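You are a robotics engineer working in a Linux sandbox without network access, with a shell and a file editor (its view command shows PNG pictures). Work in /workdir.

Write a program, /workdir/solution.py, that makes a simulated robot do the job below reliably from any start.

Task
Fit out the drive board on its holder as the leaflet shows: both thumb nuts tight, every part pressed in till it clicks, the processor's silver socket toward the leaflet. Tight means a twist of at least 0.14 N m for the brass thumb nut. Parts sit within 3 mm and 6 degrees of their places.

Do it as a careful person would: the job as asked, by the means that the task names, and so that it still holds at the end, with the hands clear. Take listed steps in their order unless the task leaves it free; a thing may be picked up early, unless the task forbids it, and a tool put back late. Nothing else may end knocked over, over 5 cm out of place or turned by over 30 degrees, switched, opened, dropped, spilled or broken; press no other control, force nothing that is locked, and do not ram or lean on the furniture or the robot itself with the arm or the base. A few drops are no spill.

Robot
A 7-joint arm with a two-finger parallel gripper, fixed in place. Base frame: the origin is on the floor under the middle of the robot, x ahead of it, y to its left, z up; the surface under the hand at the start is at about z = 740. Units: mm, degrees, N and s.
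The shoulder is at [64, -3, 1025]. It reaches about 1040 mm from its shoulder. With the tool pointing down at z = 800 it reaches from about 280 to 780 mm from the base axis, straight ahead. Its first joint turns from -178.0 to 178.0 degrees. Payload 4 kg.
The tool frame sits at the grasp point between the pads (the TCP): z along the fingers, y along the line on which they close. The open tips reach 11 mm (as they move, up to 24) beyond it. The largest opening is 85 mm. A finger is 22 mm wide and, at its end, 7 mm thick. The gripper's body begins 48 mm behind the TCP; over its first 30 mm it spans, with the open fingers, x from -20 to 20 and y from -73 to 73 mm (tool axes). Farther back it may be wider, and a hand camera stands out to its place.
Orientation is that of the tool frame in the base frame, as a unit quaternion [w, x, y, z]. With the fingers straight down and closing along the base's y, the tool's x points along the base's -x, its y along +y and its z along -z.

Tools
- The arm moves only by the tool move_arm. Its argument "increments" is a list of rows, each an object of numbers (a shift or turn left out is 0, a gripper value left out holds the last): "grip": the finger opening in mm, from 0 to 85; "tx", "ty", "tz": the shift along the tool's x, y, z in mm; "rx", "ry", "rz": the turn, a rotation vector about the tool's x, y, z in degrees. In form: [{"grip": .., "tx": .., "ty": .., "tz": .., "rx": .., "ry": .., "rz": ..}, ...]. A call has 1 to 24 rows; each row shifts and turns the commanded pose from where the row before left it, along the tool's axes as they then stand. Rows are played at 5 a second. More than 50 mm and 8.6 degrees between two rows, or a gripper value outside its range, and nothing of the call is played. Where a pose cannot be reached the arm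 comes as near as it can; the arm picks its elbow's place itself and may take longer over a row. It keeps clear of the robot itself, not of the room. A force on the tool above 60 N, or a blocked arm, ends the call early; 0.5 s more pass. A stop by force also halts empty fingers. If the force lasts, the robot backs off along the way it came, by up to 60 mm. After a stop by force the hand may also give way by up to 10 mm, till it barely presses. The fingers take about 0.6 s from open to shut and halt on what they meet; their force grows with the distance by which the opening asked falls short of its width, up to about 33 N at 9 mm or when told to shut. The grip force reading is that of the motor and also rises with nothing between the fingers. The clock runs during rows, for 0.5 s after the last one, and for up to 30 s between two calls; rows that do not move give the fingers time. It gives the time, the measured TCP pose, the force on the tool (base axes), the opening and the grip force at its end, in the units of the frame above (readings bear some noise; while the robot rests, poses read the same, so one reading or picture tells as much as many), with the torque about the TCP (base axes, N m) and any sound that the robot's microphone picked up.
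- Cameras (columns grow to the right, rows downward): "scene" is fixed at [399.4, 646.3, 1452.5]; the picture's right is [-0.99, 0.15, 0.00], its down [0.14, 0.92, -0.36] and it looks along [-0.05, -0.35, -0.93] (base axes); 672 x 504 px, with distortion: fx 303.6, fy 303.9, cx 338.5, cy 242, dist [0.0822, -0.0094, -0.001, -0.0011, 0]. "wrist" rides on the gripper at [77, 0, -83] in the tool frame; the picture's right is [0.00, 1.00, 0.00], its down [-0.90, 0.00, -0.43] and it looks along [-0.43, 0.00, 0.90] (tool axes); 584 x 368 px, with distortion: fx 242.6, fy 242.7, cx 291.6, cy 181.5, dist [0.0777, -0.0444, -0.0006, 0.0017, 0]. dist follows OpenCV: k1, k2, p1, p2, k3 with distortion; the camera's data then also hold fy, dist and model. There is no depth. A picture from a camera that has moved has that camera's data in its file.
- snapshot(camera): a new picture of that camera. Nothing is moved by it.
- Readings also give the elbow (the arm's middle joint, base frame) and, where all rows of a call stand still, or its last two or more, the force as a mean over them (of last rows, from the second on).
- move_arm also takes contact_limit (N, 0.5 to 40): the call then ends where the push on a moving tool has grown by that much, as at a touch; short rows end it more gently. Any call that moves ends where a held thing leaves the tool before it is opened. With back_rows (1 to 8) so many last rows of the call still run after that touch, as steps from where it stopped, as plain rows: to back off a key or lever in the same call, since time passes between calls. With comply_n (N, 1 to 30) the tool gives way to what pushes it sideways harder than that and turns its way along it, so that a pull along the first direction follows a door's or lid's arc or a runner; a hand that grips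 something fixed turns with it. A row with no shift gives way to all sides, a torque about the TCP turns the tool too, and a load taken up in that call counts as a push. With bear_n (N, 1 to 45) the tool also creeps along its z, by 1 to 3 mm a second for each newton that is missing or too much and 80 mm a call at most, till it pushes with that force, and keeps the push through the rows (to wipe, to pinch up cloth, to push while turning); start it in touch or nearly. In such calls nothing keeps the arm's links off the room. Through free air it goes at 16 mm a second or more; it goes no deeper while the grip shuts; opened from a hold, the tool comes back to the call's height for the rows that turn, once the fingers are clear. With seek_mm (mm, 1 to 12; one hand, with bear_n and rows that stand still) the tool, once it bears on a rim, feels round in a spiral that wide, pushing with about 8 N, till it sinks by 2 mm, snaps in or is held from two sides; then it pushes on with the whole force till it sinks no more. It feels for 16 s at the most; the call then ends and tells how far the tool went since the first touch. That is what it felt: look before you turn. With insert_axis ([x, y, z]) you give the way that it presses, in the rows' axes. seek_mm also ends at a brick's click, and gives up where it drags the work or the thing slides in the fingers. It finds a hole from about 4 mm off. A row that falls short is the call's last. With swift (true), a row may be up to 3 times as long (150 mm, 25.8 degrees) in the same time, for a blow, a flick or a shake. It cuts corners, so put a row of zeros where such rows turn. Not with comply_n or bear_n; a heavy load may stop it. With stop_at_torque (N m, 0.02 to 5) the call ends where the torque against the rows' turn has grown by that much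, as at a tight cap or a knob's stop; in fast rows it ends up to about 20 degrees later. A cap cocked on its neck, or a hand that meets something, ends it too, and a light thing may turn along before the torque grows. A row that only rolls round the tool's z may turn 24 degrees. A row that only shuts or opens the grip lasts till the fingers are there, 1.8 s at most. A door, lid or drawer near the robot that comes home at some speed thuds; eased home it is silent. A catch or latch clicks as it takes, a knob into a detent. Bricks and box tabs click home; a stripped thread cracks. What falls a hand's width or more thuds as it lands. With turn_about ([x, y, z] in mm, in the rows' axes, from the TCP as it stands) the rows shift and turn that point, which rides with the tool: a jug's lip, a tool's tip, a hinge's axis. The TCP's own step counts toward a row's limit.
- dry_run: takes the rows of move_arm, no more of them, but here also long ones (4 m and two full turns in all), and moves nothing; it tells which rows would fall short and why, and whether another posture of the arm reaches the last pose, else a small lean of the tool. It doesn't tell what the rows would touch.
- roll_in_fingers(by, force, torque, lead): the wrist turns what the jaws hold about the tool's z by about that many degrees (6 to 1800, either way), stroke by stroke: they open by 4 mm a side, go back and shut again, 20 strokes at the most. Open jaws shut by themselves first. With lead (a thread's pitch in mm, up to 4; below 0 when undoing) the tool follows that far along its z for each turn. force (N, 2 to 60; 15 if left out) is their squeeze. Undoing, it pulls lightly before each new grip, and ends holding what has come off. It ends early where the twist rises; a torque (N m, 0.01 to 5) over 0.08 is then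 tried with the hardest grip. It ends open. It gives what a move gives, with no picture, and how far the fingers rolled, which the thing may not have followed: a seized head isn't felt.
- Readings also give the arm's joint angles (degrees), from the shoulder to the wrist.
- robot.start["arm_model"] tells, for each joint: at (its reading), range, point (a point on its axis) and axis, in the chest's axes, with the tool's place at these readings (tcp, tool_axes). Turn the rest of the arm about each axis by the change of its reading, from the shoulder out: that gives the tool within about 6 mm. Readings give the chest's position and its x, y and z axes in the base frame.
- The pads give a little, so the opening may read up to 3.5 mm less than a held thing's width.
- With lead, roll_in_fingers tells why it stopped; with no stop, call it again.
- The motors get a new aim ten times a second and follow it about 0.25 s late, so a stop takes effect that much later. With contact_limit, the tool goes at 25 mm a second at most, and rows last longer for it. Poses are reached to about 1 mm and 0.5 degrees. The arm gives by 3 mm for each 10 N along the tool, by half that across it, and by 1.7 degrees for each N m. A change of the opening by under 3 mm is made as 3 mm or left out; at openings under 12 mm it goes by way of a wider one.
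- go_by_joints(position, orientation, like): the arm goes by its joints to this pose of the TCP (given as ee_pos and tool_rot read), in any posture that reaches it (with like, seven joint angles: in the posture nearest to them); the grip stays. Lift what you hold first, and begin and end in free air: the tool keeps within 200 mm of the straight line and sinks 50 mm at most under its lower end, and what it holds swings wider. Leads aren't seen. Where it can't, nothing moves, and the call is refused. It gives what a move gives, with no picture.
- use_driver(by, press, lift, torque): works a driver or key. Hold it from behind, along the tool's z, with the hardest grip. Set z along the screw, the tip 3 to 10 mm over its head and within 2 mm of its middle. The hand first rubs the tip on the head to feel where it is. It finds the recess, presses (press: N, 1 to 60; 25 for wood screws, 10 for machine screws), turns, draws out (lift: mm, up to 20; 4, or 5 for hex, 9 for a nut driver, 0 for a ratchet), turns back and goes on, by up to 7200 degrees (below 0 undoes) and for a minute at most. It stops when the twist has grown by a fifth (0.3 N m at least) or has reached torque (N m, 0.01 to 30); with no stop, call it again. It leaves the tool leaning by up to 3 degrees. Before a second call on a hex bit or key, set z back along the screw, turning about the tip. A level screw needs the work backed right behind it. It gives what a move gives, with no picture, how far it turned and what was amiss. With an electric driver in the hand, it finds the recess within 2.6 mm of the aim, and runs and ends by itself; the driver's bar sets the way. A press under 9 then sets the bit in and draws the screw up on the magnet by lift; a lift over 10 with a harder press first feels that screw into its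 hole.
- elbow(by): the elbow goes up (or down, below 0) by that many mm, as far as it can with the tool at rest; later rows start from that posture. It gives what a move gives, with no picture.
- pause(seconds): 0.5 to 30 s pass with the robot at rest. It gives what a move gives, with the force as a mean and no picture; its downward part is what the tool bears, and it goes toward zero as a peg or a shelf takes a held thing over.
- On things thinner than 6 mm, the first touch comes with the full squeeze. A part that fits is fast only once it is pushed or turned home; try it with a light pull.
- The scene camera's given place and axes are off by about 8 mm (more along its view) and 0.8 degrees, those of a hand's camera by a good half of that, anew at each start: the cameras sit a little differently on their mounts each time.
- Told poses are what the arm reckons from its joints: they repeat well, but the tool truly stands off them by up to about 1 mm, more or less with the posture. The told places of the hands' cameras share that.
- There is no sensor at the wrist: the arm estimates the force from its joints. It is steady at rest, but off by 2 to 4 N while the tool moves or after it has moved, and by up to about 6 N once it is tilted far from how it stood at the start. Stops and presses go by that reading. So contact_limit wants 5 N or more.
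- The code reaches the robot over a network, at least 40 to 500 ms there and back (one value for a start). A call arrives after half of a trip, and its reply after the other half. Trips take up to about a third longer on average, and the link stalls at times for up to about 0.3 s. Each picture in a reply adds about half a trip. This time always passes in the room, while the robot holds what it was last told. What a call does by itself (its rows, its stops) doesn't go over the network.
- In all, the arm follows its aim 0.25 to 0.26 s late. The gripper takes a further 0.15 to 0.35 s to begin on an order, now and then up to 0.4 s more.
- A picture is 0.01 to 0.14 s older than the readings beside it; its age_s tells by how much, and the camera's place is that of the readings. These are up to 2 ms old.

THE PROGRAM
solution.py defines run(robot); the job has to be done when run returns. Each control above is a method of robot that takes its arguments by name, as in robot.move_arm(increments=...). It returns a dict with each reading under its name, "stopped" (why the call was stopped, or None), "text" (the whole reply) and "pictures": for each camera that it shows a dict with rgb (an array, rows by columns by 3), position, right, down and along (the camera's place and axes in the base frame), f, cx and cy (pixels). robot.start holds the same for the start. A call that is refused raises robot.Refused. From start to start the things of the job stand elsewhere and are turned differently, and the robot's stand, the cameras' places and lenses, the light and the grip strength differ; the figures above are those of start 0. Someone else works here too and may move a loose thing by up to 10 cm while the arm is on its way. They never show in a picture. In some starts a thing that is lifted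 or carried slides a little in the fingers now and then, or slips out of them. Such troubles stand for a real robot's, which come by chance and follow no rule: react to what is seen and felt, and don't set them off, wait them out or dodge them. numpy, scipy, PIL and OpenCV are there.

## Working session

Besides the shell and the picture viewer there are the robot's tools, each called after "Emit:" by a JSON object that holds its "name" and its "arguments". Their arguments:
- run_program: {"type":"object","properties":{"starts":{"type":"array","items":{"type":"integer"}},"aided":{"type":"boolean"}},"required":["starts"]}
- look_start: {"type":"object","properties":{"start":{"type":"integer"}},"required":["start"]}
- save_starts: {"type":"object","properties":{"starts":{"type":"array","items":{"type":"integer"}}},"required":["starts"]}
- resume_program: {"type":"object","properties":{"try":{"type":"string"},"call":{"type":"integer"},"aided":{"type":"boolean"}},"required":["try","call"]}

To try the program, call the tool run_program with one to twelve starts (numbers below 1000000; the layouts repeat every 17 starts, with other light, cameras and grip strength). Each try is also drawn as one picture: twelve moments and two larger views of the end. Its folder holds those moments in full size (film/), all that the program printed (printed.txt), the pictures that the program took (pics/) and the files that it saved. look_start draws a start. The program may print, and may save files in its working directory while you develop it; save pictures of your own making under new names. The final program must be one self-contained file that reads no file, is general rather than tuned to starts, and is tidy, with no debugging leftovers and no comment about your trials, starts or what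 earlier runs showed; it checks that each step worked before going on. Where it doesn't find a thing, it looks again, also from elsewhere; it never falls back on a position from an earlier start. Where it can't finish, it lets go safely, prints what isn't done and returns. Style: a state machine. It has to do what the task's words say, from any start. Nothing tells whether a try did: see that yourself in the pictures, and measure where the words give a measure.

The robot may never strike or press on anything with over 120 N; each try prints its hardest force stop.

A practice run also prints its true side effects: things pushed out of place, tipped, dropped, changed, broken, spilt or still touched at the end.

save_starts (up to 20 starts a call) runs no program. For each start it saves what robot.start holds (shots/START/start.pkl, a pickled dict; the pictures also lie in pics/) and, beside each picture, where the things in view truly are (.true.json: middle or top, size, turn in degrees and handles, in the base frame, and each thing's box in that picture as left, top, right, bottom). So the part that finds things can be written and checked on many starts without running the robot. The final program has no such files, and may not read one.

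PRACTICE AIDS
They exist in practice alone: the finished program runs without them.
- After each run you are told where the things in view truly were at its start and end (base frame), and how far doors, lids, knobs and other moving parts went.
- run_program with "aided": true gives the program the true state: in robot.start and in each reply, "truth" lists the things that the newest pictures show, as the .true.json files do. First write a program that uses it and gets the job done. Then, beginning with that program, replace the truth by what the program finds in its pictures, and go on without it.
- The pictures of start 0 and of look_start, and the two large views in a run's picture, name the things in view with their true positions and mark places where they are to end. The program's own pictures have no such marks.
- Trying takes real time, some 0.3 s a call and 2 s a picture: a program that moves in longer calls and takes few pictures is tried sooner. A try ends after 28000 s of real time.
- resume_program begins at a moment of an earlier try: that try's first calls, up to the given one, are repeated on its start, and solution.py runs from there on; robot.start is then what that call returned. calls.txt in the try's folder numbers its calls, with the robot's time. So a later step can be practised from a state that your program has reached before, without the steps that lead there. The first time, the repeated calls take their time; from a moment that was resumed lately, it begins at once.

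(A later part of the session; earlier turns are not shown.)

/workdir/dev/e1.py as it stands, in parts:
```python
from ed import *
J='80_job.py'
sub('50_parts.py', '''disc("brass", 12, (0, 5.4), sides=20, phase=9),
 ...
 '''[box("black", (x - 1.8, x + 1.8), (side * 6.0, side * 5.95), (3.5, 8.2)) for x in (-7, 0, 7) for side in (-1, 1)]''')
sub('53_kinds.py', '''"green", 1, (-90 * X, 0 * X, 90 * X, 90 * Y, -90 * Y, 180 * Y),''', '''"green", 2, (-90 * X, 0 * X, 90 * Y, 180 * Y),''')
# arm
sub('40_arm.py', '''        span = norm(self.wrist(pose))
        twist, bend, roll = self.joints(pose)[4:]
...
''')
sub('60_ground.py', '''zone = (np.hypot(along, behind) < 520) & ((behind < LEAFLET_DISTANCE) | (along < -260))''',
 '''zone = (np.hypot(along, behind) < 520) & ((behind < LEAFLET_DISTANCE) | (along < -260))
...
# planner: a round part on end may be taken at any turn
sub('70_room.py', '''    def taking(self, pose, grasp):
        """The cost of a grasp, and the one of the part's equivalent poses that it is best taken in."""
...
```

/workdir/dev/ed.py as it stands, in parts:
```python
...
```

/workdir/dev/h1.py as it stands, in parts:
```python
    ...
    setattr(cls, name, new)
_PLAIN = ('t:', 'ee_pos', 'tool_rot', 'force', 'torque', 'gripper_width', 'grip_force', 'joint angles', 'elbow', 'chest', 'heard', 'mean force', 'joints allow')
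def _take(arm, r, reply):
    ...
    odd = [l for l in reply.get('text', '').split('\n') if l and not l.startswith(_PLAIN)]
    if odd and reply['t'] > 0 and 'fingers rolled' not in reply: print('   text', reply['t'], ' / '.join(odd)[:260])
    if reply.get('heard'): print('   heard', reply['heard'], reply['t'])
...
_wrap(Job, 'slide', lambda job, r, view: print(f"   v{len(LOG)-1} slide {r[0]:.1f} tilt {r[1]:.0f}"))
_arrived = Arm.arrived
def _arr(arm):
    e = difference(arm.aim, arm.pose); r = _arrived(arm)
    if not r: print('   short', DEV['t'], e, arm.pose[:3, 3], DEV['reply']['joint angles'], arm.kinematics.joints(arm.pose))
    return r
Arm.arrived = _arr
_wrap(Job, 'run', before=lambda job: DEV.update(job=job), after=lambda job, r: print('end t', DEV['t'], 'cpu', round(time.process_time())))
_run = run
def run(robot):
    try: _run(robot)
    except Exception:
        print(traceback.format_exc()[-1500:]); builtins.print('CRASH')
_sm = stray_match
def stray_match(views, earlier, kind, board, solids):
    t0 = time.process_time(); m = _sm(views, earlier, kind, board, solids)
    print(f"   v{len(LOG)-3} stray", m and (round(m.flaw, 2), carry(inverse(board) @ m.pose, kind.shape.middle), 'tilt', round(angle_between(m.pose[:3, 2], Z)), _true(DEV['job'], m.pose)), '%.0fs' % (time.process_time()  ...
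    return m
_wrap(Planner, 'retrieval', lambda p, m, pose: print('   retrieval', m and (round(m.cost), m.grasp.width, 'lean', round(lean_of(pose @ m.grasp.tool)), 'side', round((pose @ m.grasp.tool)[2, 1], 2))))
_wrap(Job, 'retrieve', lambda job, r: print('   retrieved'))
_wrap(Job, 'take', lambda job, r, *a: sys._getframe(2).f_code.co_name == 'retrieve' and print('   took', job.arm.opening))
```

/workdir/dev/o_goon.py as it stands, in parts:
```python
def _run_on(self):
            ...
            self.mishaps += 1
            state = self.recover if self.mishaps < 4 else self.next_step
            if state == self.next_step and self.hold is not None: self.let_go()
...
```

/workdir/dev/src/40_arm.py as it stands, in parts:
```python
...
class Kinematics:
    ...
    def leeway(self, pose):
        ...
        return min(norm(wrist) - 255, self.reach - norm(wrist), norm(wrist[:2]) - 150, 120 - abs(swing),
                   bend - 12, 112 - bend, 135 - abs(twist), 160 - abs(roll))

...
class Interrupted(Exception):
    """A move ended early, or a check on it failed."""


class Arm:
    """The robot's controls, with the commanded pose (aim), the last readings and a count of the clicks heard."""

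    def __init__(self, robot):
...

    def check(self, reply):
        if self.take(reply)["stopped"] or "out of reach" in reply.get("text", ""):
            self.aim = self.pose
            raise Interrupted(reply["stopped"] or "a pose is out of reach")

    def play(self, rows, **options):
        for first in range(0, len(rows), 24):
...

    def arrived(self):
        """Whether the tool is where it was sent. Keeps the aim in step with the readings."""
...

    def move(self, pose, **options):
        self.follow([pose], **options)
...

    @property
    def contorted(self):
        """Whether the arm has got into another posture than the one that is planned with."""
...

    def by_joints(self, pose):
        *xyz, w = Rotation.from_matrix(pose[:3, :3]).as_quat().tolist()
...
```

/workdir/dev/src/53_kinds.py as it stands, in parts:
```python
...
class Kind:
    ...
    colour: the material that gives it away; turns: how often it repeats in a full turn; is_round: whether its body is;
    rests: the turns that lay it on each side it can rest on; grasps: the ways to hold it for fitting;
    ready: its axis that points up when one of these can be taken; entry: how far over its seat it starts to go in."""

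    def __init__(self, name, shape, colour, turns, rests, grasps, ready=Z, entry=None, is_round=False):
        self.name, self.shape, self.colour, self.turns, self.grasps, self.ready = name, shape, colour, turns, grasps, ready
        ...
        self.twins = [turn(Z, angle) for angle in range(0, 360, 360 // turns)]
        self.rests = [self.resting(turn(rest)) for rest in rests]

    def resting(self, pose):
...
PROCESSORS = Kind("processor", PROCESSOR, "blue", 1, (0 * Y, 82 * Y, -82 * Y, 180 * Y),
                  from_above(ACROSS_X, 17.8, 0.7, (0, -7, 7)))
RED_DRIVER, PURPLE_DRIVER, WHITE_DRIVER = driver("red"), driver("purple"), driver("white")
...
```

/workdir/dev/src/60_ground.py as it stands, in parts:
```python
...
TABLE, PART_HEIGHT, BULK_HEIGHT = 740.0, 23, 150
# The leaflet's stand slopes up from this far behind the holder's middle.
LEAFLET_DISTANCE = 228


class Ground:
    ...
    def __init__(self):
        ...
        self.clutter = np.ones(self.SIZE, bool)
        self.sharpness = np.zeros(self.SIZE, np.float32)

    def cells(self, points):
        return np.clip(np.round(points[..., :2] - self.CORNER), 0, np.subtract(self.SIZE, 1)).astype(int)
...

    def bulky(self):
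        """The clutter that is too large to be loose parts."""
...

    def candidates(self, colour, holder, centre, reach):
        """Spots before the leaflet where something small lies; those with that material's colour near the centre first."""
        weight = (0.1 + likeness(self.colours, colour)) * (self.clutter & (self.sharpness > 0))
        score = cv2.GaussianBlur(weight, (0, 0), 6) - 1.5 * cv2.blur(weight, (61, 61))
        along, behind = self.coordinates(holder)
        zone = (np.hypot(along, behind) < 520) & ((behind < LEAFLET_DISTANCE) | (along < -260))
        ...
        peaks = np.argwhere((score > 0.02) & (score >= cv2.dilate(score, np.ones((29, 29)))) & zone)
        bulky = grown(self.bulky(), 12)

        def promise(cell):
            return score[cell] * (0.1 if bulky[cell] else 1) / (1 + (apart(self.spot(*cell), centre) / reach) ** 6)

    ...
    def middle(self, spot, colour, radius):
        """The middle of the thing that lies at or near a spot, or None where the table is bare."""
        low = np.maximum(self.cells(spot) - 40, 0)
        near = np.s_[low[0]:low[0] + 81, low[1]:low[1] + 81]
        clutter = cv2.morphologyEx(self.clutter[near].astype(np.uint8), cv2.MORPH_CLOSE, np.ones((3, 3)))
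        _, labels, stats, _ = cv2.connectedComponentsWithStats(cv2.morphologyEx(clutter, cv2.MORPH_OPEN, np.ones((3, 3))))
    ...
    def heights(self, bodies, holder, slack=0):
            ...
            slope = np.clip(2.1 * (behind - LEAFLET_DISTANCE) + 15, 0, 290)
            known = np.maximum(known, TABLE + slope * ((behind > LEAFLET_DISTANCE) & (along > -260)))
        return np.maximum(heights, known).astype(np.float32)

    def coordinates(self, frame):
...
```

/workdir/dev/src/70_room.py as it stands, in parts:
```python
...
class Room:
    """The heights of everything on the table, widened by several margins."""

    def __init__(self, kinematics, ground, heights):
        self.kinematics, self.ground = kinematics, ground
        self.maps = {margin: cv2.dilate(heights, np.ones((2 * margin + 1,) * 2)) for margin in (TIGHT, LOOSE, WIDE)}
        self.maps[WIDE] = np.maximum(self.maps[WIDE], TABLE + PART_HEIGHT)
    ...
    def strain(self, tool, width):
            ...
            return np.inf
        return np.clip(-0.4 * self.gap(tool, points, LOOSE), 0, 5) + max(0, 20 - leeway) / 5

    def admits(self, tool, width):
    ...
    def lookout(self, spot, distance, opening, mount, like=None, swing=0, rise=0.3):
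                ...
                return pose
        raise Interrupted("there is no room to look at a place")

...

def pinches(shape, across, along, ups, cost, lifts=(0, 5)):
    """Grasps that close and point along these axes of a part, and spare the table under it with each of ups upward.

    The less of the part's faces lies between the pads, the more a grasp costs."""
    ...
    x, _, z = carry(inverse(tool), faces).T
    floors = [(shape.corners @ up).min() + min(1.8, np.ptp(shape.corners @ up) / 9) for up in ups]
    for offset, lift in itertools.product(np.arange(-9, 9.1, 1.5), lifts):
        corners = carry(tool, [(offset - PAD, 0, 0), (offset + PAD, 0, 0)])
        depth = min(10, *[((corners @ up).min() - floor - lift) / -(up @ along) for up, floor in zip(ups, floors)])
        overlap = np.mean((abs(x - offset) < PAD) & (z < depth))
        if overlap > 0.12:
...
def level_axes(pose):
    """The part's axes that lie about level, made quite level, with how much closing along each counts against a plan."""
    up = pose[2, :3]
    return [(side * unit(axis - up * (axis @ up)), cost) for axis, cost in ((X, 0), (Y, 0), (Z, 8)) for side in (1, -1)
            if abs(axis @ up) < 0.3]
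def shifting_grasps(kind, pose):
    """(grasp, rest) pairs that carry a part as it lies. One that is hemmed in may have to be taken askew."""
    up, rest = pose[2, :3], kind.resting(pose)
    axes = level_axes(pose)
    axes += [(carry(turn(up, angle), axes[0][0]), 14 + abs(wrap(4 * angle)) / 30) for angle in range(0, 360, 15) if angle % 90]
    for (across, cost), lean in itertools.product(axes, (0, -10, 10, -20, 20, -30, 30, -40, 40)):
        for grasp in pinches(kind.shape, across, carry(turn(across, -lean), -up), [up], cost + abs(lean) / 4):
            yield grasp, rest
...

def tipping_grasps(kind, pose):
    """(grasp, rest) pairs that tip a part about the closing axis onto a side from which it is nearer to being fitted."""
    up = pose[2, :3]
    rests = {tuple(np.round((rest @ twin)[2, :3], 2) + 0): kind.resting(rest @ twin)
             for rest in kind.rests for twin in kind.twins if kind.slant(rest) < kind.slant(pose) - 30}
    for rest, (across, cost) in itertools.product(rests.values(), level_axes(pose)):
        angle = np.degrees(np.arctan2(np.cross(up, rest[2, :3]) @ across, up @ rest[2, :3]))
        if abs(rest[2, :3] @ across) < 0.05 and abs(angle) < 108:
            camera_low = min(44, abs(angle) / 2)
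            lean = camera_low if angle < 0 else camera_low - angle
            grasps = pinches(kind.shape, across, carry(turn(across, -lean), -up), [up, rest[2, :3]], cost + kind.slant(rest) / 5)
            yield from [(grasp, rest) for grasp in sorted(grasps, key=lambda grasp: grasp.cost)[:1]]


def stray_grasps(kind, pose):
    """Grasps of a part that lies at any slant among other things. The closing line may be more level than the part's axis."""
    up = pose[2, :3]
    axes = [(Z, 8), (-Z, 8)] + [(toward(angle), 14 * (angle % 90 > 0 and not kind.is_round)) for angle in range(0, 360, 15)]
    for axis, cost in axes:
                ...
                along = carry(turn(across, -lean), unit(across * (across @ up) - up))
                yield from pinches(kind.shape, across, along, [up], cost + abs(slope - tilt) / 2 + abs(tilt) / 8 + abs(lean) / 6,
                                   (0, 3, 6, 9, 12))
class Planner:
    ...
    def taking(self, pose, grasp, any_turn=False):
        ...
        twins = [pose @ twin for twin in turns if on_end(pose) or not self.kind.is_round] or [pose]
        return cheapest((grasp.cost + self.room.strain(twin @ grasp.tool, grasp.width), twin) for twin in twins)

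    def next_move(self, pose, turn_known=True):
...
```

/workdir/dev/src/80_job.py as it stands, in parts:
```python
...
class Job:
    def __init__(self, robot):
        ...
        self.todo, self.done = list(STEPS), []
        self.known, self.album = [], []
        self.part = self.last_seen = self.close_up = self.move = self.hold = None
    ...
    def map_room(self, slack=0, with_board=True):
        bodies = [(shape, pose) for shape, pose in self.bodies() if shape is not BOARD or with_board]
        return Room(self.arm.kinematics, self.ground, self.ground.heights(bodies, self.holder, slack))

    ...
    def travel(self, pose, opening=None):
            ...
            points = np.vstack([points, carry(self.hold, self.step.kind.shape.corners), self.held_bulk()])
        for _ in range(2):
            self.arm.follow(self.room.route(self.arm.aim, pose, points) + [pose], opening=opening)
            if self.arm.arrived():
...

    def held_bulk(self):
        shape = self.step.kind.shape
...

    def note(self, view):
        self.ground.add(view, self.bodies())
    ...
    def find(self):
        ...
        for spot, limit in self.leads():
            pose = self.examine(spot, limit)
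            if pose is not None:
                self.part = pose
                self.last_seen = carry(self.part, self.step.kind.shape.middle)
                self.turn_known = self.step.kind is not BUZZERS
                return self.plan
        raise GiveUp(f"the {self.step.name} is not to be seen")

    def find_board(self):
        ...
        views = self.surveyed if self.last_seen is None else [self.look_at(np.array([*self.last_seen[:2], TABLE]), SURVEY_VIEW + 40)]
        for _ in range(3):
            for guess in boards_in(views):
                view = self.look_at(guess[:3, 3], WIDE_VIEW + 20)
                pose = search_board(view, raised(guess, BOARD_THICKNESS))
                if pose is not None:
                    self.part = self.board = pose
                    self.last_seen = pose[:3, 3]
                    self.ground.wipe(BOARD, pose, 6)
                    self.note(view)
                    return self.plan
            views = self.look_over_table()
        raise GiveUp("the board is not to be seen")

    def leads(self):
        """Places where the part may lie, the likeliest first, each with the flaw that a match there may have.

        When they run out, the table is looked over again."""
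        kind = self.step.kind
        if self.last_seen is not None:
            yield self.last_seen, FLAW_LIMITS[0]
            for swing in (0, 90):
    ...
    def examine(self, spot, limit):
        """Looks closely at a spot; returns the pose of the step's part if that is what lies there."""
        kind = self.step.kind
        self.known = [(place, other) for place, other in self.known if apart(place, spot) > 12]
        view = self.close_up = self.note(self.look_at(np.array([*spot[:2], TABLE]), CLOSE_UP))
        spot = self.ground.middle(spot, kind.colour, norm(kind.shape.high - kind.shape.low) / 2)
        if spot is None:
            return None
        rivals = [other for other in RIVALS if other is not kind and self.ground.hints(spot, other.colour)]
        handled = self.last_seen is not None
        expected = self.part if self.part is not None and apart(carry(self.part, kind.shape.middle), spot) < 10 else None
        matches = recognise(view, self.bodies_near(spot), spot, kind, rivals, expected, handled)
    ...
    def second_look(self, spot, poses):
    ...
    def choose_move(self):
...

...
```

```bash
cd /workdir/dev; rm -rf src_old6; cp -r src src_old6; cat > e4.py <<'EOF'
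from ed import *
# A: posture
sub('40_arm.py','''    """A move ended early, or a check on it failed."""
''','''    """A move ended early, or a check on it failed."""


class OutOfReach(Interrupted):
    """A joint came to its end on the way."""
''')
between('40_arm.py','    def check(self, reply):','    def play(','''    def check(self, reply):
        if self.take(reply)["stopped"] or "out of reach" in reply.get("text", ""):
            self.aim = self.pose
            raise Interrupted(reply["stopped"]) if reply["stopped"] else OutOfReach("a pose is out of reach")

''')
between('40_arm.py','    def arrived(self):','    def move(','''    def arrived(self, pose):
        """Whether the tool is in the pose that it was sent to. Keeps the aim in step with the readings."""
        error = difference(pose, self.pose)
        near = norm(error[:3]) < 3 and norm(error[3:]) < 2
        self.aim = self.aim @ nudge(difference(self.aim, self.pose) * (0.25 if near else 1))
        return near

''')
between('40_arm.py','    @property\n    def contorted','    def by_joints','''    def raise_elbow(self):
        """The elbow wanders sideways as the hand turns; this brings it back to where it is planned to be."""
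        if abs(self.joints[2]) > 15:
            self.check(self.robot.elbow(by=200))

    @property
    def contorted(self):
        """Whether the wrist has flipped over, or the elbow is stuck far to one side."""
        return self.joints[5] < 0 or abs(self.joints[2]) > 45

''')
sub('40_arm.py','bend - 12,','bend - 18,')
between('80_job.py','        for _ in range(2):\n            self.arm.follow(self.room.route','    def held_bulk','''        for _ in range(3):
            with contextlib.suppress(OutOfReach):
                self.arm.follow(self.room.route(self.arm.aim, pose, points) + [pose], opening=opening)
            with contextlib.suppress(OutOfReach):
                self.arm.raise_elbow()
            if self.arm.contorted:
                self.take_posture()
            elif self.arm.arrived(pose):
                return
        raise Interrupted("the arm fell short of a pose")

    def take_posture(self):
        """Rises, and goes by the joints to the usual posture high over the table."""
        kinematics = self.arm.kinematics
        with contextlib.suppress(OutOfReach):
            self.arm.move(kinematics.drawn_in(raised(self.arm.aim, max(0, TABLE + 200 - self.arm.aim[2, 3]))))
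        outward = np.clip(bearing(self.arm.pose[:3, 3] - kinematics.shoulder), -20, 60)
        self.arm.by_joints(downward((*(kinematics.shoulder + 430 * toward(outward))[:2], TABLE + 270), outward))

''')
sub('80_job.py','''        if self.arm.contorted:
            self.take_posture()
        return self.survey if''','''        return self.survey if''')
# B, C: ground
sub('60_ground.py','''# The leaflet's stand slopes up from this far behind the holder's middle.
LEAFLET_DISTANCE = 228
''','''# The leaflet's stand slopes up from this far behind the holder's middle, and the next workplace begins this far to its right.
LEAFLET_DISTANCE, NEIGHBOUR_DISTANCE = 228, 305
''')
sub('60_ground.py','''        self.sharpness = np.zeros(self.SIZE, np.float32)
''','''        self.sharpness = np.zeros(self.SIZE, np.float32)
        self.former_light = np.zeros(self.SIZE, np.float32)
''')
sub('60_ground.py','''    def bulky(self):''','''    def remember(self):
        """Notes how light the bare table is, so that what falls on it later stands out."""
        self.former_light = np.minimum(self.colours.mean(2), 1) * ~grown(self.clutter, 8)

    def bulky(self):''')
between('60_ground.py','    def candidates(','        score =','''    def candidates(self, colour, holder, centre, reach):
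        """Spots before the leaflet where something small lies; those that are new or of that colour, and near the centre, first."""
        new = np.clip((self.former_light - self.colours.mean(2) - 0.03) / 0.1, 0, 1)
        weight = new + (0.1 + likeness(self.colours, colour)) * (self.clutter & (self.sharpness > 0))
''')
sub('60_ground.py','bulky = grown(self.bulky(), 12)','foreign = grown(self.bulky(), 12) | (along > NEIGHBOUR_DISTANCE)')
sub('60_ground.py','(0.1 if bulky[cell] else 1)','(0.1 if foreign[cell] else 1)')
sub('60_ground.py','''        """The middle of the thing that lies at or near a spot, or None where the table is bare."""
''','''        """The middle of the thing that lies at or near a spot, or None where the table is bare. A white one may show in pieces."""
''')
sub('60_ground.py','''self.clutter[near].astype(np.uint8), cv2.MORPH_CLOSE, np.ones((3, 3)))''','''self.clutter[near].astype(np.uint8), cv2.MORPH_CLOSE, np.ones((gap, gap)))''')
sub('60_ground.py','''        low = np.maximum(self.cells(spot) - 40, 0)
''','''        low, gap = np.maximum(self.cells(spot) - 40, 0), 13 if colour == "white" else 3
''')
sub('60_ground.py','''            known = np.maximum(known, TABLE + slope * ((behind > LEAFLET_DISTANCE) & (along > -260)))
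''','''            known = np.maximum(known, TABLE + slope * ((behind > LEAFLET_DISTANCE) & (along > -260)))
            known = np.maximum(known, TABLE + BULK_HEIGHT * (grown(solid > 0, 10 - slack) & (along > NEIGHBOUR_DISTANCE)))
''')
# D: tipping
sub('53_kinds.py','''rests: the turns that lay it on each side it can rest on; grasps: the ways to hold it for fitting;
    ready: its axis that points up when one of these can be taken; entry: how far over its seat it starts to go in."""

    def __init__(self, name, shape, colour, turns, rests, grasps, ready=Z, entry=None, is_round=False):''','''rests: the turns that lay it on each side it can rest on; topples: turns from which it falls upright by itself;
    grasps: the ways to hold it for fitting; ready: its axis that points up when one of these can be taken;
    entry: how far over its seat it starts to go in."""

    def __init__(self, name, shape, colour, turns, rests, grasps, ready=Z, entry=None, is_round=False, topples=()):''')
sub('53_kinds.py','''        self.rests = [self.resting(turn(rest)) for rest in rests]
''','''        self.rests, self.topples = [[self.resting(turn(vector)) for vector in vectors] for vectors in (rests, topples)]
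''')
sub('53_kinds.py','from_above(ACROSS_X, 17.8, 0.7, (0, -7, 7)))','from_above(ACROSS_X, 17.8, 0.7, (0, -7, 7)), topples=(75 * X, -75 * X))')
sub('70_room.py','''def pinches(shape, across, along, ups, cost, lifts=(0, 5)):
    """Grasps that close and point along these axes of a part, and spare the table under it with each of ups upward.
''','''def pinches(shape, across, along, rests, cost, lifts=(0, 5)):
    """Grasps that close and point along these axes of a part, and stay over the plane z = 0 with the part in each of rests.
''')
sub('70_room.py','''    floors = [(shape.corners @ up).min() + min(1.8, np.ptp(shape.corners @ up) / 9) for up in ups]
''','''    floors = [min(1.8, np.ptp(shape.corners @ rest[2, :3]) / 9) for rest in rests]
''')
sub('70_room.py','''        depth = min(10, *[((corners @ up).min() - floor - lift) / -(up @ along) for up, floor in zip(ups, floors)])
''','''        depth = min(10, *[(carry(rest, corners)[:, 2].min() - floor - lift) / -(rest[2, :3] @ along)
                          for rest, floor in zip(rests, floors)])
''')
sub('70_room.py','carry(turn(across, -lean), -up), [up], cost + abs(lean) / 4)','carry(turn(across, -lean), -up), [rest], cost + abs(lean) / 4)')
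between('70_room.py','def tipping_grasps','def stray_grasps','''def tipping_grasps(kind, pose):
    """(grasp, rest) pairs that tip a part about the closing axis onto a side from which it is nearer to being fitted.

    Where the table leaves the fingers no room for that, the part is let go a little over it."""
    up = pose[2, :3]
    rests = {tuple(np.round((rest @ twin)[2, :3], 2) + 0): kind.resting(rest @ twin)
             for rest in kind.rests + kind.topples for twin in kind.twins if kind.slant(rest) < kind.slant(pose) - 30}
    for rest, (across, cost) in itertools.product(rests.values(), level_axes(pose)):
        angle = np.degrees(np.arctan2(np.cross(up, rest[2, :3]) @ across, up @ rest[2, :3]))
        if abs(rest[2, :3] @ across) < 0.05 and abs(angle) < 108:
            camera_low = min(44, abs(angle) / 2)
            along = carry(turn(across, -camera_low if angle < 0 else angle - camera_low), -up)
            ways = [(grasp, raised(rest, drop)) for drop in (0, 6) for grasp in
                    pinches(kind.shape, across, along, [kind.resting(pose), raised(rest, drop)], cost + kind.slant(rest) / 5 + 3 * drop)]
            yield from sorted(ways, key=lambda way: way[0].cost)[:1]


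''')
sub('70_room.py','''    up = pose[2, :3]
    axes = [(Z, 8), (-Z, 8)]''','''    up, rest = pose[2, :3], kind.resting(pose)
    axes = [(Z, 8), (-Z, 8)]''')
sub('70_room.py','along, [up], cost + abs(slope','along, [rest], cost + abs(slope')
# examine
sub('80_job.py','''        view = self.close_up = self.note(self.look_at(np.array([*spot[:2], TABLE]), CLOSE_UP))
        spot = self.ground.middle(spot, kind.colour, norm(kind.shape.high - kind.shape.low) / 2)
        if spot is None:
            return None
''','''        handled, spot = self.last_seen is not None, np.array([*spot[:2], TABLE])
        if handled and kind is KNOBS:
            view = self.close_up = self.look_aslant(spot, Z)
        else:
            view = self.close_up = self.note(self.look_at(spot, CLOSE_UP))
            spot = self.ground.middle(spot, kind.colour, norm(kind.shape.high - kind.shape.low) / 2)
        if spot is None:
            return None
''')
sub('80_job.py','''        handled = self.last_seen is not None
        expected''','''        if carry(inverse(self.holder), spot)[0] > NEIGHBOUR_DISTANCE:
            limit = min(limit, 0.7)
        expected''')
sub('80_job.py','''returns the pose of the step's part if that is what lies there."""
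''','''returns the pose of the step's part if that is what lies there.

        A knob that has tumbled is as grey as the table from above, and only shows from the side."""
''')
sub('80_job.py','''        slanting = [downward(spot + 90 * Z, heading, 35) for heading in range(0, 360, 30)]
        slanting = max(slanting, key=lambda pose: self.room.kinematics.leeway(pose) + 100 * self.room.clears(pose, 30))
        views = [self.look_at(spot, CLOSE_UP, like=slanting), self.close_up]
''','''        views = [self.look_aslant(spot, poses[0][:3, 2]), self.close_up]
''')
sub('80_job.py','''    def note(self, view):''','''    def look_aslant(self, spot, axis):
        """A slanting close look, along that axis if it may be."""
        def merit(pose):
            return 100 * self.room.clears(pose, 30) + min(self.arm.kinematics.leeway(pose), 30) + 50 * abs(pose[:2, 0] @ axis[:2])

        poses = [downward(spot + 90 * Z, heading, 35) for heading in range(0, 360, 30)]
        return self.look_at(spot + 8 * Z, CLOSE_UP, like=max(poses, key=merit))

    def note(self, view):''')
sub('80_job.py','''        self.ground.wipe(kind.shape, self.part, 5)
''','''        self.ground.wipe(kind.shape, self.part, 5)
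        self.ground.remember()
''')
EOF
python3 e4.py && OMP_NUM_THREADS=1 python3 t32.py | grep -v "slant 0"
```

```text
thumb nut slant 50 2 ['put c1 w20.7 25>-25 s0', 'FIT c-3 w21 -0>-0 s0']
thumb nut slant 90 4 ['put c14 w20.7 20>-20 s50', 'put c1 w20.7 -25>25 s0', 'FIT c-3 w21 -0>-0 s0']
thumb nut slant 180 8 ['put c51 w20.7 -46>44 s90', 'put c7 w20.7 44>-46 s0', 'FIT c-3 w21 -0>-0 s0']
processor slant 82 2 ['put c14 w44.2 41>-41 s0', 'FIT c0 w17.8 -0>-0 s0']
processor slant 82 2 ['put c12 w44.2 41>-41 s0', 'FIT c0 w17.8 -0>-0 s0']
processor slant 180 8 ['put c35 w17.8 44>-61 s75', 'put c10 w17.8 -38>38 s0', 'FIT c0 w17.8 -0>-0 s0']
red driver slant 103 2 ['put c12 w20.3 10>10 s103', 'put c15 w20.3 44>-59 s0', 'FIT c2 w10 -0>-0 s0']
red driver slant 105 2 ['put c14 w15.2 44>-61 s0', 'FIT c2 w10 -0>-0 s0']
red driver slant 180 8 ['put c33 w15.2 37>-38 s105', 'put c13 w15.2 44>-61 s0', 'FIT c2 w10 -0>-0 s0']
buzzer slant 90 2 ['put c7 w16.8 10>10 s90', 'put c9 w16.8 44>-46 s0', 'FIT c-1 w17 -0>-0 s0']
buzzer slant 180 4 ['put c37 w16.8 44>-46 s90', 'put c8 w16.8 44>-46 s0', 'FIT c-1 w17 -0>-0 s0']
relay slant 90 2 ['put c9 w18.8 -0>-0 s90', 'put c8 w18.8 44>-46 s0', 'FIT c-2 w18.8 -0>-0 s0']
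relay slant 90 2 ['put c7 w15.3 44>-46 s0', 'FIT c-2 w18.8 -0>-0 s0']
relay slant 180 8 ['put c33 w15.3 44>-46 s90', 'put c6 w15.3 44>-46 s0', 'FIT c-2 w18.8 -0>-0 s0']
fuse slant 90 4 ['put c28 w19.1 44>-46 s0', 'FIT c-1 w18.8 42>-48 s90']
fuse slant 90 4 ['put c34 w18.8 44>-46 s0', 'FIT c-1 w18.8 42>-48 s90']
terminal block slant 90 2 ['put c10 w20.7 44>-46 s0', 'FIT c-1 w11.9 -0>-0 s0']
terminal block slant 90 2 ['put c7 w12.0 10>10 s90', 'put c7 w12.0 44>-46 s0', 'FIT c-1 w11.9 -0>-0 s0']
terminal block slant 180 8 ['put c36 w12.0 44>-46 s90', 'put c6 w12.0 44>-46 s0', 'FIT c-1 w11.9 -0>-0 s0']
knob slant 90 2 ['put c9 w18.5 10>10 s90', 'put c10 w18.5 44>-46 s0', 'FIT c-2 w18.7 -0>-0 s0']
knob slant 180 8 ['put c35 w18.5 44>-46 s90', 'put c9 w18.5 44>-46 s0', 'FIT c-2 w18.7 -0>-0 s0']
```

```bash
cd /workdir/dev; cat > e5.py <<'EOF'
from ed import *
sub('80_job.py','''        self.part, self.last_seen = goal, carry(goal, self.step.kind.shape.middle)
''','''        self.part = raised(goal, TABLE - carry(goal, self.step.kind.shape.corners)[:, 2].min())
        self.last_seen = carry(goal, self.step.kind.shape.middle)
''')
EOF
python3 e5.py; for s in $(seq 51 62); do ./lg2.sh 046_start$s | grep -E "^DROP|stray|retriev|took|^Interr|^Giving|^Fitted" | awk -v s=$s '/^DROP/{printf "\n%s %s:", s, substr($0,6,12); on=1; next} /^Fitted/{on=0} on{ if($2=="stray"){split($0,a,"err"); printf " |%s f%s t%s", $1, substr($3,2,4), $(NF-1)} else if($1=="retrieval") printf " R%s", $2; else if ($1=="took") printf " took"; else if ($1=="retrieved") printf " OK"; else printf " {%s}", substr($0,11,32)}'; done | grep " R" | cut -c1-230 | awk '{ if ($0 ~ /OK$/ && gsub(/ R/," R")==1) ok++; else print } END {print "clean", ok}'
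```

```text
52 relay: |v242 f0.42 t70') R(35, {d: the fingers did not close on } |v245 f0.52 t52') RNone { the relay lies on the board whe}
52 fuse: |v257 f0.57 t40') R(17, {d: the fingers did not close on } |v260 f0.54 t48') R(52, {d: the fingers did not close on } |v263 f0.73 t36') R(36, {d: the fingers did not close on }
53 fuse: |v227 f0.63 t142') RNone { the fuse lies on the board wher}
53 first termin: |v252 f0.57 t128') RNone { the first terminal block lies o}
54 processor: |v68 f0.45 t180') R(4, took OK { there is no way to take the pro}
54 red driver: |v82 f0.57 t110') R(15, took OK {d: the fingers stand on somethin} |v92 f1.11 t103') {d: the fingers stand on somethin} |v98 f1.06 t103') {d: the fingers stand on somethin}
54 buzzer: |v166 f0.56 t180') RNone { the buzzer lies on the board wh}
54 first termin: |v215 f0.45 t0') R(3, took OK {d: the first terminal block has }
54 knob: |v253 f0.3, t90') R(13, took OK { the knob is not to be seen}
55 first termin: |v243 f0.42 t90') R(33, {d: the fingers did not close on } |v246 f0.42 t90') R(32, took OK
55 knob: |v289 f0.38 t180') R(1, took OK {d: there is no room to look at a} |v296 f1.1, t180') {d: there is no room to look at a} |v307 f1.09 t90') {d: there is no room to look at a}
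56 processor: |v105 f0.45 t60') R(6, took OK { there is no way to take the pro}
56 buzzer: |v190 f0.55 t90') RNone { the buzzer lies on the board wh}
56 fuse: |v225 f0.53 t74') RNone { the fuse lies on the board wher}
56 first termin: |v240 f0.67 t74') RNone { the first terminal block lies o}
56 knob: |v272 f0.42 t180') R(4, took OK { the knob is not to be seen}
57 first thumb : |v34 f0.58 t142') R(6, took OK { there is no way to take the fir}
57 relay: |v251 f0.38 t180') RNone { the relay lies on the board whe}
57 second termi: |v316 f0.46 t0') R(2, took OK {d: the second terminal block has}
57 knob: |v334 f0.44 t88') RNone { the knob lies on the board wher}
58 second thumb: |v48 f0.39 t180') R(2, took OK { there is no way to take the sec}
58 processor: |v59 f0.63 t69') R(25, took OK { there is no way to take the pro}
58 white driver: |v119 f0.44 t105') R(24, took OK {d: the white driver has slid in }
58 knob: |v262 f0.4, t90') R(20, took OK { the knob is not to be seen}
59 processor: |v80 f0.56 t0') R(2, took OK {d: stopped in row 6: the held th} |v87 f0.55 t0')
59 purple drive: |v147 f0.48 t87') R(23, took OK {d: the purple driver has slid in}
59 white driver: |v177 f0.57 t105') RNone { the white driver lies on the bo}
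59 buzzer: |v189 f0.55 t0') R(7, took OK {d: the buzzer does not find its } {d: the buzzer does not find its } {d: the buzzer does not find its }
59 fuse: |v252 f0.33 t90') RNone { the fuse lies on the board wher}
59 second termi: |v301 f0.6, t0') R(19, {d: the fingers stand on somethin} |v304 f0.66 t0') R(20, {d: stopped in row 1: the force o}
60 second thumb: |v52 f0.48 t47') R(16, took {d: stopped in row 3: the held th} |v55 f0.51 t48') R(8, took OK
60 processor: |v72 f0.44 t150') R(23, {d: the fingers did not close on } |v75 f0.35 t179') R(15, took OK { there is no way to take the pro}
60 first termin: |v226 f0.48 t93') RNone { the first terminal block lies o}
61 first thumb : |v34 f0.33 t17') R(6, took OK {d: stopped in row 7: the held th} |v41 f1.15 t90')
61 processor: |v81 f0.48 t150') R(21, {d: the fingers did not close on } |v84 f0.62 t152') R(19, {d: the fingers did not close on } |v87 f0.63 t153') R(19, {d: the fingers did not close on }
61 fuse: |v277 f0.36 t90') RNone { the fuse lies on the board wher}
61 second termi: |v325 f0.42 t112') RNone { the second terminal block lies }
61 knob: |v338 f0.36 t62') R(10, {d: stopped in row 1: the force o} |v341 f0.82 t51') { the knob is not to be seen}
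62 processor: |v62 f0.47 t179') R(4, took OK { there is no way to take the pro}
62 fuse: |v188 f0.33 t63') RNone { the fuse lies on the board wher}
clean 50
```

```bash
cd /workdir/dev; W=150 ./lg.sh 046_start54 "DROP red" "Fitted: red" | cut -c1-140; echo; W=150 ./lg.sh 046_start55 "DROP knob" | cut -c1-140; echo;  grep -h "slide" ../runs/046*/dbg.txt | awk '{ if ($3>1.3 || $3<-1.3 || $5>8 || $5<-8) printf "%s/%s ", $3, $5}'; echo; grep -h "slide" ../runs/046*/dbg.txt | wc -l
```

```text
DROP red driver
Interrupted: dropped on purpose
[738 v82] recover red driver
 v82 stray (0.57, [28.75, 14.86, 10.17]), 'tilt', 96, 'err [1.37 3.37 -1.01] yaw 24.0 tilt 110') 11s
 retrieval (15, 23.9, 'lean', 0, 'side', -0.0)
 took 25.6
 retrieved
 v85 want red driver at [714.35 -59.3]: ('red driver', 0.31, 'up', [-0.97, 0 , -0.22]))
 second [0.24, 0.59] [-0.97 0 -0.22] err [0.37 3.05 0.38] yaw 70.0 tilt 103
[805] plan red driver: put c10 w20.3 lean 0>0 from [712.84 -64.32] to [720.38 -124.61]
 v88 refit ([0.05, 0.21, -0.22, 0.42, 0 , 0.1]), 'err [0.13 2.89 0.38] yaw 70.0 tilt 103') flaw 0.2
 gripped 20.3 26 [0.04 0 -0.31 0 0.03 0]
 v89 want red driver at [720.1 -119.37]: ('red driver', 0.36, 'up', [-0.97, 0 , -0.22]))
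[833] plan red driver: put c14 w20.3 lean -59>44 from [720.55 -124.9] to [720 -120]
 v91 refit ([-0.01, 0.1 , 0.06, -0.64, -0 , -0.15]), 'err [-0.05 2.76 0.38] yaw 96.0 tilt 103') flaw 0.37
Interrupted: the fingers stand on something
[846 v92] recover red driver
 v92 stray (1.11, [9.52, -0.76, 20.56]), 'tilt', 162, 'err [-50.3 210.56 33.38] yaw 95.0 tilt 103') 11s
 v95 want red driver at [719.36 -119.71]: ('red driver', 0.36, 'up', [-0.97, 0 , -0.22]))
[884] plan red driver: put c14 w20.3 lean -59>44 from [719.89 -125.16] to [720 -120]
 v97 refit ([0.07, 0.14, -0.32, -0.64, 0 , -0.15]), 'err [0.34 2.11 0.38] yaw 95.0 tilt 103') flaw 0.4
Interrupted: the fingers stand on something
[897 v98] recover red driver
 v98 stray (1.06, [8.79, -6.49, 17.]), 'tilt', 160, 'err [-56.03 211.28 29.82] yaw 95.0 tilt 103') 11s
 v101 want red driver at [719.33 -119.67]: ('red driver', 0.37, 'up', [-0.97, 0 , -0.22]))
[934] plan red driver: put c14 w20.3 lean -59>44 from [719.9 -125.11] to [720 -120]
 v103 refit ([0.02, -0 , -0.09, -0.33, 0 , -0.08]), 'err [0.5 2.4 0.38] yaw 95.0 tilt 103') flaw 0.4
Interrupted: the fingers stand on something
Fitted: red driver

DROP knob
Interrupted: dropped on purpose
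[3195 v289] recover knob
 v289 stray (0.38, [-62.9 , 5.31, 23.42]), 'tilt', 178, 'err [0.5 -0.16 -1.62] yaw 30.0 tilt 180') 6s
 retrieval (1, 18.8, 'lean', 0, 'side', -0.0)
 took 18.8
 retrieved
Interrupted: there is no room to look at a place
[3255 v296] recover knob
 v296 stray (1.1, [9.09, 7.17, 18.59]), 'tilt', 92, 'err [48.42 -164.16 29.58] yaw 43.0 tilt 180') 5s
 v299 want knob at [680.1 299.11]: ('knob', 0.32, 'up', [-0., 0., -1.]))
 second [0.3, 0.76] [-0 0 -1.] err [0.36 -1.83 0.01] yaw 43.0 tilt 180
[3302] plan knob: put c33 w18.5 lean -46>44 from [679.36 298.17] to [616. 306.92]
 v302 refit ([0.91, 0.25, 0 , 0 , 0 , 0]), 'err [0.36 -0.89 0.01] yaw 43.0 tilt 180') flaw 0.16
 gripped 18.8 29 [-0.17 0 0.02 0 -0 0]
Interrupted: there is no room to look at a place
[3348 v307] recover knob
 v307 stray (1.09, [8.85, 7.56, 16.57]), 'tilt', 82, 'err [107.8 -161.92 25.56] yaw 29.0 tilt 90') 5s
Interrupted: there is no room to look at a place
Fitted: knob
[3389 v314] finish 
All steps are done.
end t 3395.0 cpu 411

1.4/2 0.7/9 -0.8/-10 -0.6/-10 2.5/3 0.6/9 -1.2/-9 -0.9/-11 -0.9/-10 -0.9/-11 -0.5/-9 
339
```

```bash
cd /workdir/dev; grep -h "plan.*lean -\(5[0-9]\|6[0-9]\)>" -A3 ../runs/039*/dbg.txt ../runs/04[5-6]*/dbg.txt | grep -c "plan.*lean -[56]"; grep -h "plan.*lean -\(5[0-9]\|6[0-9]\)>" -A3 ../runs/039*/dbg.txt ../runs/04[5-6]*/dbg.txt | grep -c "stand on";  grep -h "plan.*lean 44>-[56]" ../runs/039*/dbg.txt ../runs/04[5-6]*/dbg.txt | wc -l; cat > t33.py <<'EOF'
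from lib import *
CASES=[(52,245,'relay'),(52,257,'fuse'),(53,227,'fuse'),(53,252,'terminal'),(54,166,'buzzer'),(56,190,'buzzer'),(56,225,'fuse'),(56,240,'terminal'),(57,251,'relay'),(57,334,'knob'),(59,177,'white motor'),(59,252,'fuse'),(60,226,'terminal'),(61,277,'fuse'),(61,325,'terminal'),(62,188,'fuse'),(61,81,'processor'),(59,301,'terminal')]
if __name__=='__main__':
    ims=[]
    for s,n,name in CASES:
        L,V=logged(f'046_start{s}'); B=L[n]['board']
        T=[t for i in range(3) for t in L[n+i]['truth'] if name in t['name'] and t['centre'][2]>755 and (name!='terminal' or abs(carry(inverse(B),t['centre'])[1]+44)>4 or t['tilt']>5)]
        c=np.array(T[0]['centre']); v=min((V[n+i] for i in range(3)),key=lambda v:norm(v.camera[:3,3]-c)+1e3*(not v.shows(c,5)))
        u=v.pixels(c).round().astype(int); im=cv2.copyMakeBorder(v.p['rgb'][:,:,::-1],45,45,45,45,0)[u[1]:u[1]+90,u[0]:u[0]+90]
        ims.append(lab(cv2.resize(im,None,fx=2.35,fy=2.35,interpolation=cv2.INTER_CUBIC),f"{s} {name} {carry(inverse(B),c).round()} t{T[0]['tilt']}"))
    cv2.imwrite('/tmp/a.png',grid(ims,6))
EOF
python3 t33.py; cat src/52*
```

```text
7
3
96

def socket(width, length, height, slots, slot_width, slot_length):
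    return [box("black", width, length, (0, height))] + [
        box("rubber", (x - slot_width / 2, x + slot_width / 2), slot_length, (height, height + 0.02)) for x in slots]


def frame(width, length, height, wall):
    return ([box("green", width, (side * length / 2, side * (length / 2 - wall)), (0, height)) for side in (-1, 1)]
            + [box("green", (side * width / 2, side * (width / 2 - wall)), length - 2 * wall, (0, height)) for side in (-1, 1)])


DRIVER_SOCKET = socket(19.1, 24.3, 8.5, (-6.35, 6.35), 3.1, 20)
TERMINAL_SOCKET = frame(23.05, 13.05, 9, 2)
SOCKETS = {
    (-66, 2): socket(21.5, 41.4, 8.3, (-7.62, 7.62), 3.4, 38.3),
    (-44, 38): DRIVER_SOCKET,
    (-4, 38): DRIVER_SOCKET,
    (36, 38): DRIVER_SOCKET,
    (-30, 0): socket(13.9, 13.8, 7.9, (-3.8, 3.8), 3.2, 10.2),
    (42, -1): socket(16.5, 16.5, 8.05, (-5, 5), 3.3, 12.9),
    (72, -1): socket(9.45, 20.9, 9, (0,), 3.9, 16.9),
    (-32, -44): TERMINAL_SOCKET,
    (4, -44): TERMINAL_SOCKET,
    (42, -42): [box("steel", 11.7, 11.7, (0, 6.1)), box("white", 5.4, 4.1, (6.1, 16.3))],
}
BOARD_SIZE, BOARD_THICKNESS = np.array([170.0, 120.0]), 1.6
HEAT_SINK = box("steel", (-1, 15), 30, (0, 26))
BOARD = Shape([box("board", *BOARD_SIZE, (-BOARD_THICKNESS, 0)), HEAT_SINK]
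              + [solid for at, solids in SOCKETS.items() for solid in shifted(solids, *at, 0)])

HOLDER_SIZE, HOLDER_THICKNESS, POST_TOP = np.array([191.7, 135.7]), 5.0, 18.0
POSTS = {(-76, 51): 0, (0, 22): 0, (0, -22): 0, (76, 51): 13, (-76, -51): 13, (76, -51): 6}


def post(at, stud):
    return [disc("brass", 10.3, (HOLDER_THICKNESS, POST_TOP), at, 6, 30)] + (
        [disc("steel", 4.8, (POST_TOP, POST_TOP + stud), at, 8)] if stud else [])


FUSE_REST = shifted([box("stone", 30, 36, (0, 8.5)), box("rubber", 3, 16, (8.5, 8.52))], 75.2, 120.2, 0)
HOLDER = Shape([box("black", *HOLDER_SIZE, (0, HOLDER_THICKNESS))] + FUSE_REST
               + [solid for at, stud in POSTS.items() for solid in post(at, stud)])
```

View /tmp/a.png

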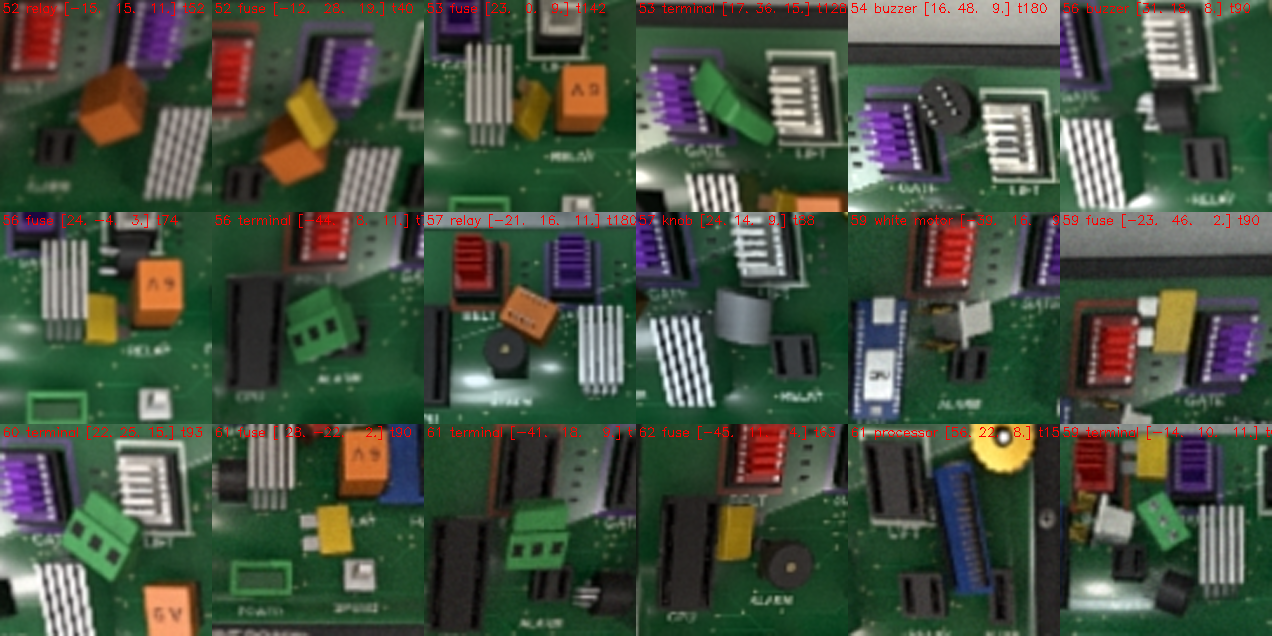

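```bash
cd /workdir/dev; cat > e6.py <<'EOF'
from ed import *
sub('70_room.py','''    """The heights of everything on the table, widened by several margins."""

    def __init__(self, kinematics, ground, heights):
        self.kinematics, self.ground = kinematics, ground
''','''    """The heights of everything on the table, widened by several margins, and the tool poses in which a grasp has failed."""

    def __init__(self, kinematics, ground, heights, failures):
        self.kinematics, self.ground, self.failures = kinematics, ground, failures
''')
sub('70_room.py','''        return np.clip(-0.4 * self.gap(tool, points, LOOSE), 0, 5) + max(0, 20 - leeway) / 5
''','''        failed = sum(norm(difference(tool, other)) < 20 for other in self.failures)
        return np.clip(-0.4 * self.gap(tool, points, LOOSE), 0, 5) + max(0, 20 - leeway) / 5 + 15 * failed
''')
sub('70_room.py','raise Interrupted("there is no room to look at a place")','raise OutOfReach("there is no room to look at a place")')
sub('40_arm.py','"""A joint came to its end on the way."""','"""The hand can\'t get to a place."""')
sub('80_job.py','self.ground.heights(bodies, self.holder, slack))','self.ground.heights(bodies, self.holder, slack), self.failures)')
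sub('80_job.py','self.known, self.album = [], []','self.known, self.album, self.failures = [], [], []')
sub('80_job.py','self.album, self.room = [], self.map_room()','self.album, self.failures = [], []\n        self.room = self.map_room()')
sub('80_job.py','''        self.travel(backed(tool, 24))
''','''        self.failures.append(tool)
        self.travel(backed(tool, 24))
''')
sub('80_job.py','''        self.hold = nudge(difference(self.arm.pose, tool)''','''        self.failures.pop()
        self.hold = nudge(difference(self.arm.pose, tool)''')
sub('80_job.py','''            pose = self.examine(spot, limit)
            if pose is not None:
                self.part = pose
                self.last_seen = carry(self.part, self.step.kind.shape.middle)
                self.turn_known = self.step.kind is not BUZZERS
                return self.plan
''','''            with contextlib.suppress(OutOfReach):
                pose = self.examine(spot, limit)
                if pose is not None:
                    self.part, self.last_seen = pose, carry(pose, self.step.kind.shape.middle)
                    self.turn_known = self.step.kind is not BUZZERS
                    return self.plan
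''')
sub('70_room.py','''        return cheapest((grasp.cost + self.room.strain(twin @ grasp.tool, grasp.width), twin) for twin in twins)
''','''        return cheapest((grasp.cost + self.room.strain(twin @ grasp.tool, grasp.width) + max(0, -50 - lean_of(twin @ grasp.tool)),
                         twin) for twin in twins)
''')
s=open('/workdir/dev/h1.py').read()
a=s.index('_arrived = Arm.arrived'); b=s.index("_wrap(Job, 'run'")
s=s[:a]+'''_arrived = Arm.arrived
def _arr(arm, pose):
    e = difference(pose, arm.pose); r = _arrived(arm, pose)
    if not r: print('   short', DEV['t'], e, arm.pose[:3, 3], DEV['reply']['joint angles'], arm.kinematics.joints(arm.pose))
    return r
Arm.arrived = _arr
_wrap(Job, 'take_posture', before=lambda job: DEV['t'] > 0 and print('   POSTURE', DEV['t'], job.arm.pose[:3, 3], job.arm.joints, job.arm.kinematics.joints(job.arm.pose).round()))
_re = Arm.raise_elbow
def _raise(arm):
    j, p = arm.joints[2], arm.pose; DEV['quiet'] = True
    try: _re(arm)
    finally:
        DEV['quiet'] = False
        if abs(j) > 15: DEV.setdefault('elbows', []).append((j, arm.joints[2], norm(difference(p, arm.pose)[:3])))
Arm.raise_elbow = _raise
def _elbows(job):
    E = np.abs(DEV.get('elbows', [(0, 0, 0)])); print('elbows', len(E), np.median(E, 0), E.max(0))
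_wrap(Job, 'finish', before=_elbows)
'''+s[b:]
s=s.replace("if odd and reply['t'] > 0 and","if odd and not DEV.get('quiet') and reply['t'] > 0 and")
s=s.replace("'mean force', 'joints allow')","'mean force', 'joints allow', 'stops so far')")
open('/workdir/dev/h1.py','w').write(s)
EOF
python3 e6.py; cat > o_drop2.py <<'EOF'

_travel = Job.travel
def _dropping(job, pose, opening=None):
    n = len(job.done)
    if job.hold is None or job.step.kind is BOARDS or DEV.setdefault('dropped', {}).get(n, 0) >= DEV.get('drops', 1): return _travel(job, pose, opening)
    rng = DEV.setdefault('rng', np.random.default_rng(int(abs(job.holder[0, 3] * 1000))))
    if not job.move.to_seat and rng.uniform() < 0.5: return _travel(job, pose, opening)
    DEV['dropped'][n] = DEV['dropped'].get(n, 0) + 1
    points = np.vstack([hand_points(round(job.arm.opening), round(job.arm.opening)), carry(job.hold, job.step.kind.shape.corners), job.held_bulk()])
    path = job.room.route(job.arm.aim, pose, points)[:-1]
    job.arm.follow(path[:max(1, int(rng.uniform(0, 0.8) * len(path)))])
    print('DROP', job.step.name, job.arm.pose[:3, 3])
    job.arm.grip(job.arm.opening + 12)
    job.arm.rise(15)
    raise Interrupted('dropped on purpose')
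Job.travel = _dropping
EOF
sed -i 's/self.mishaps < 4/self.mishaps < 6/' o_goon.py; ./build.sh h1.py o_goon.py o_drop2.py o_fastnut.py; sed -i 's/room=Room(K,g,g.heights(\[(HOLDER,H),(BOARD,B)\],H))/room=Room(K,g,g.heights([(HOLDER,H),(BOARD,B)],H),[])/' t32.py; OMP_NUM_THREADS=1 python3 t32.py | grep -c NONE
```

```text
0
```

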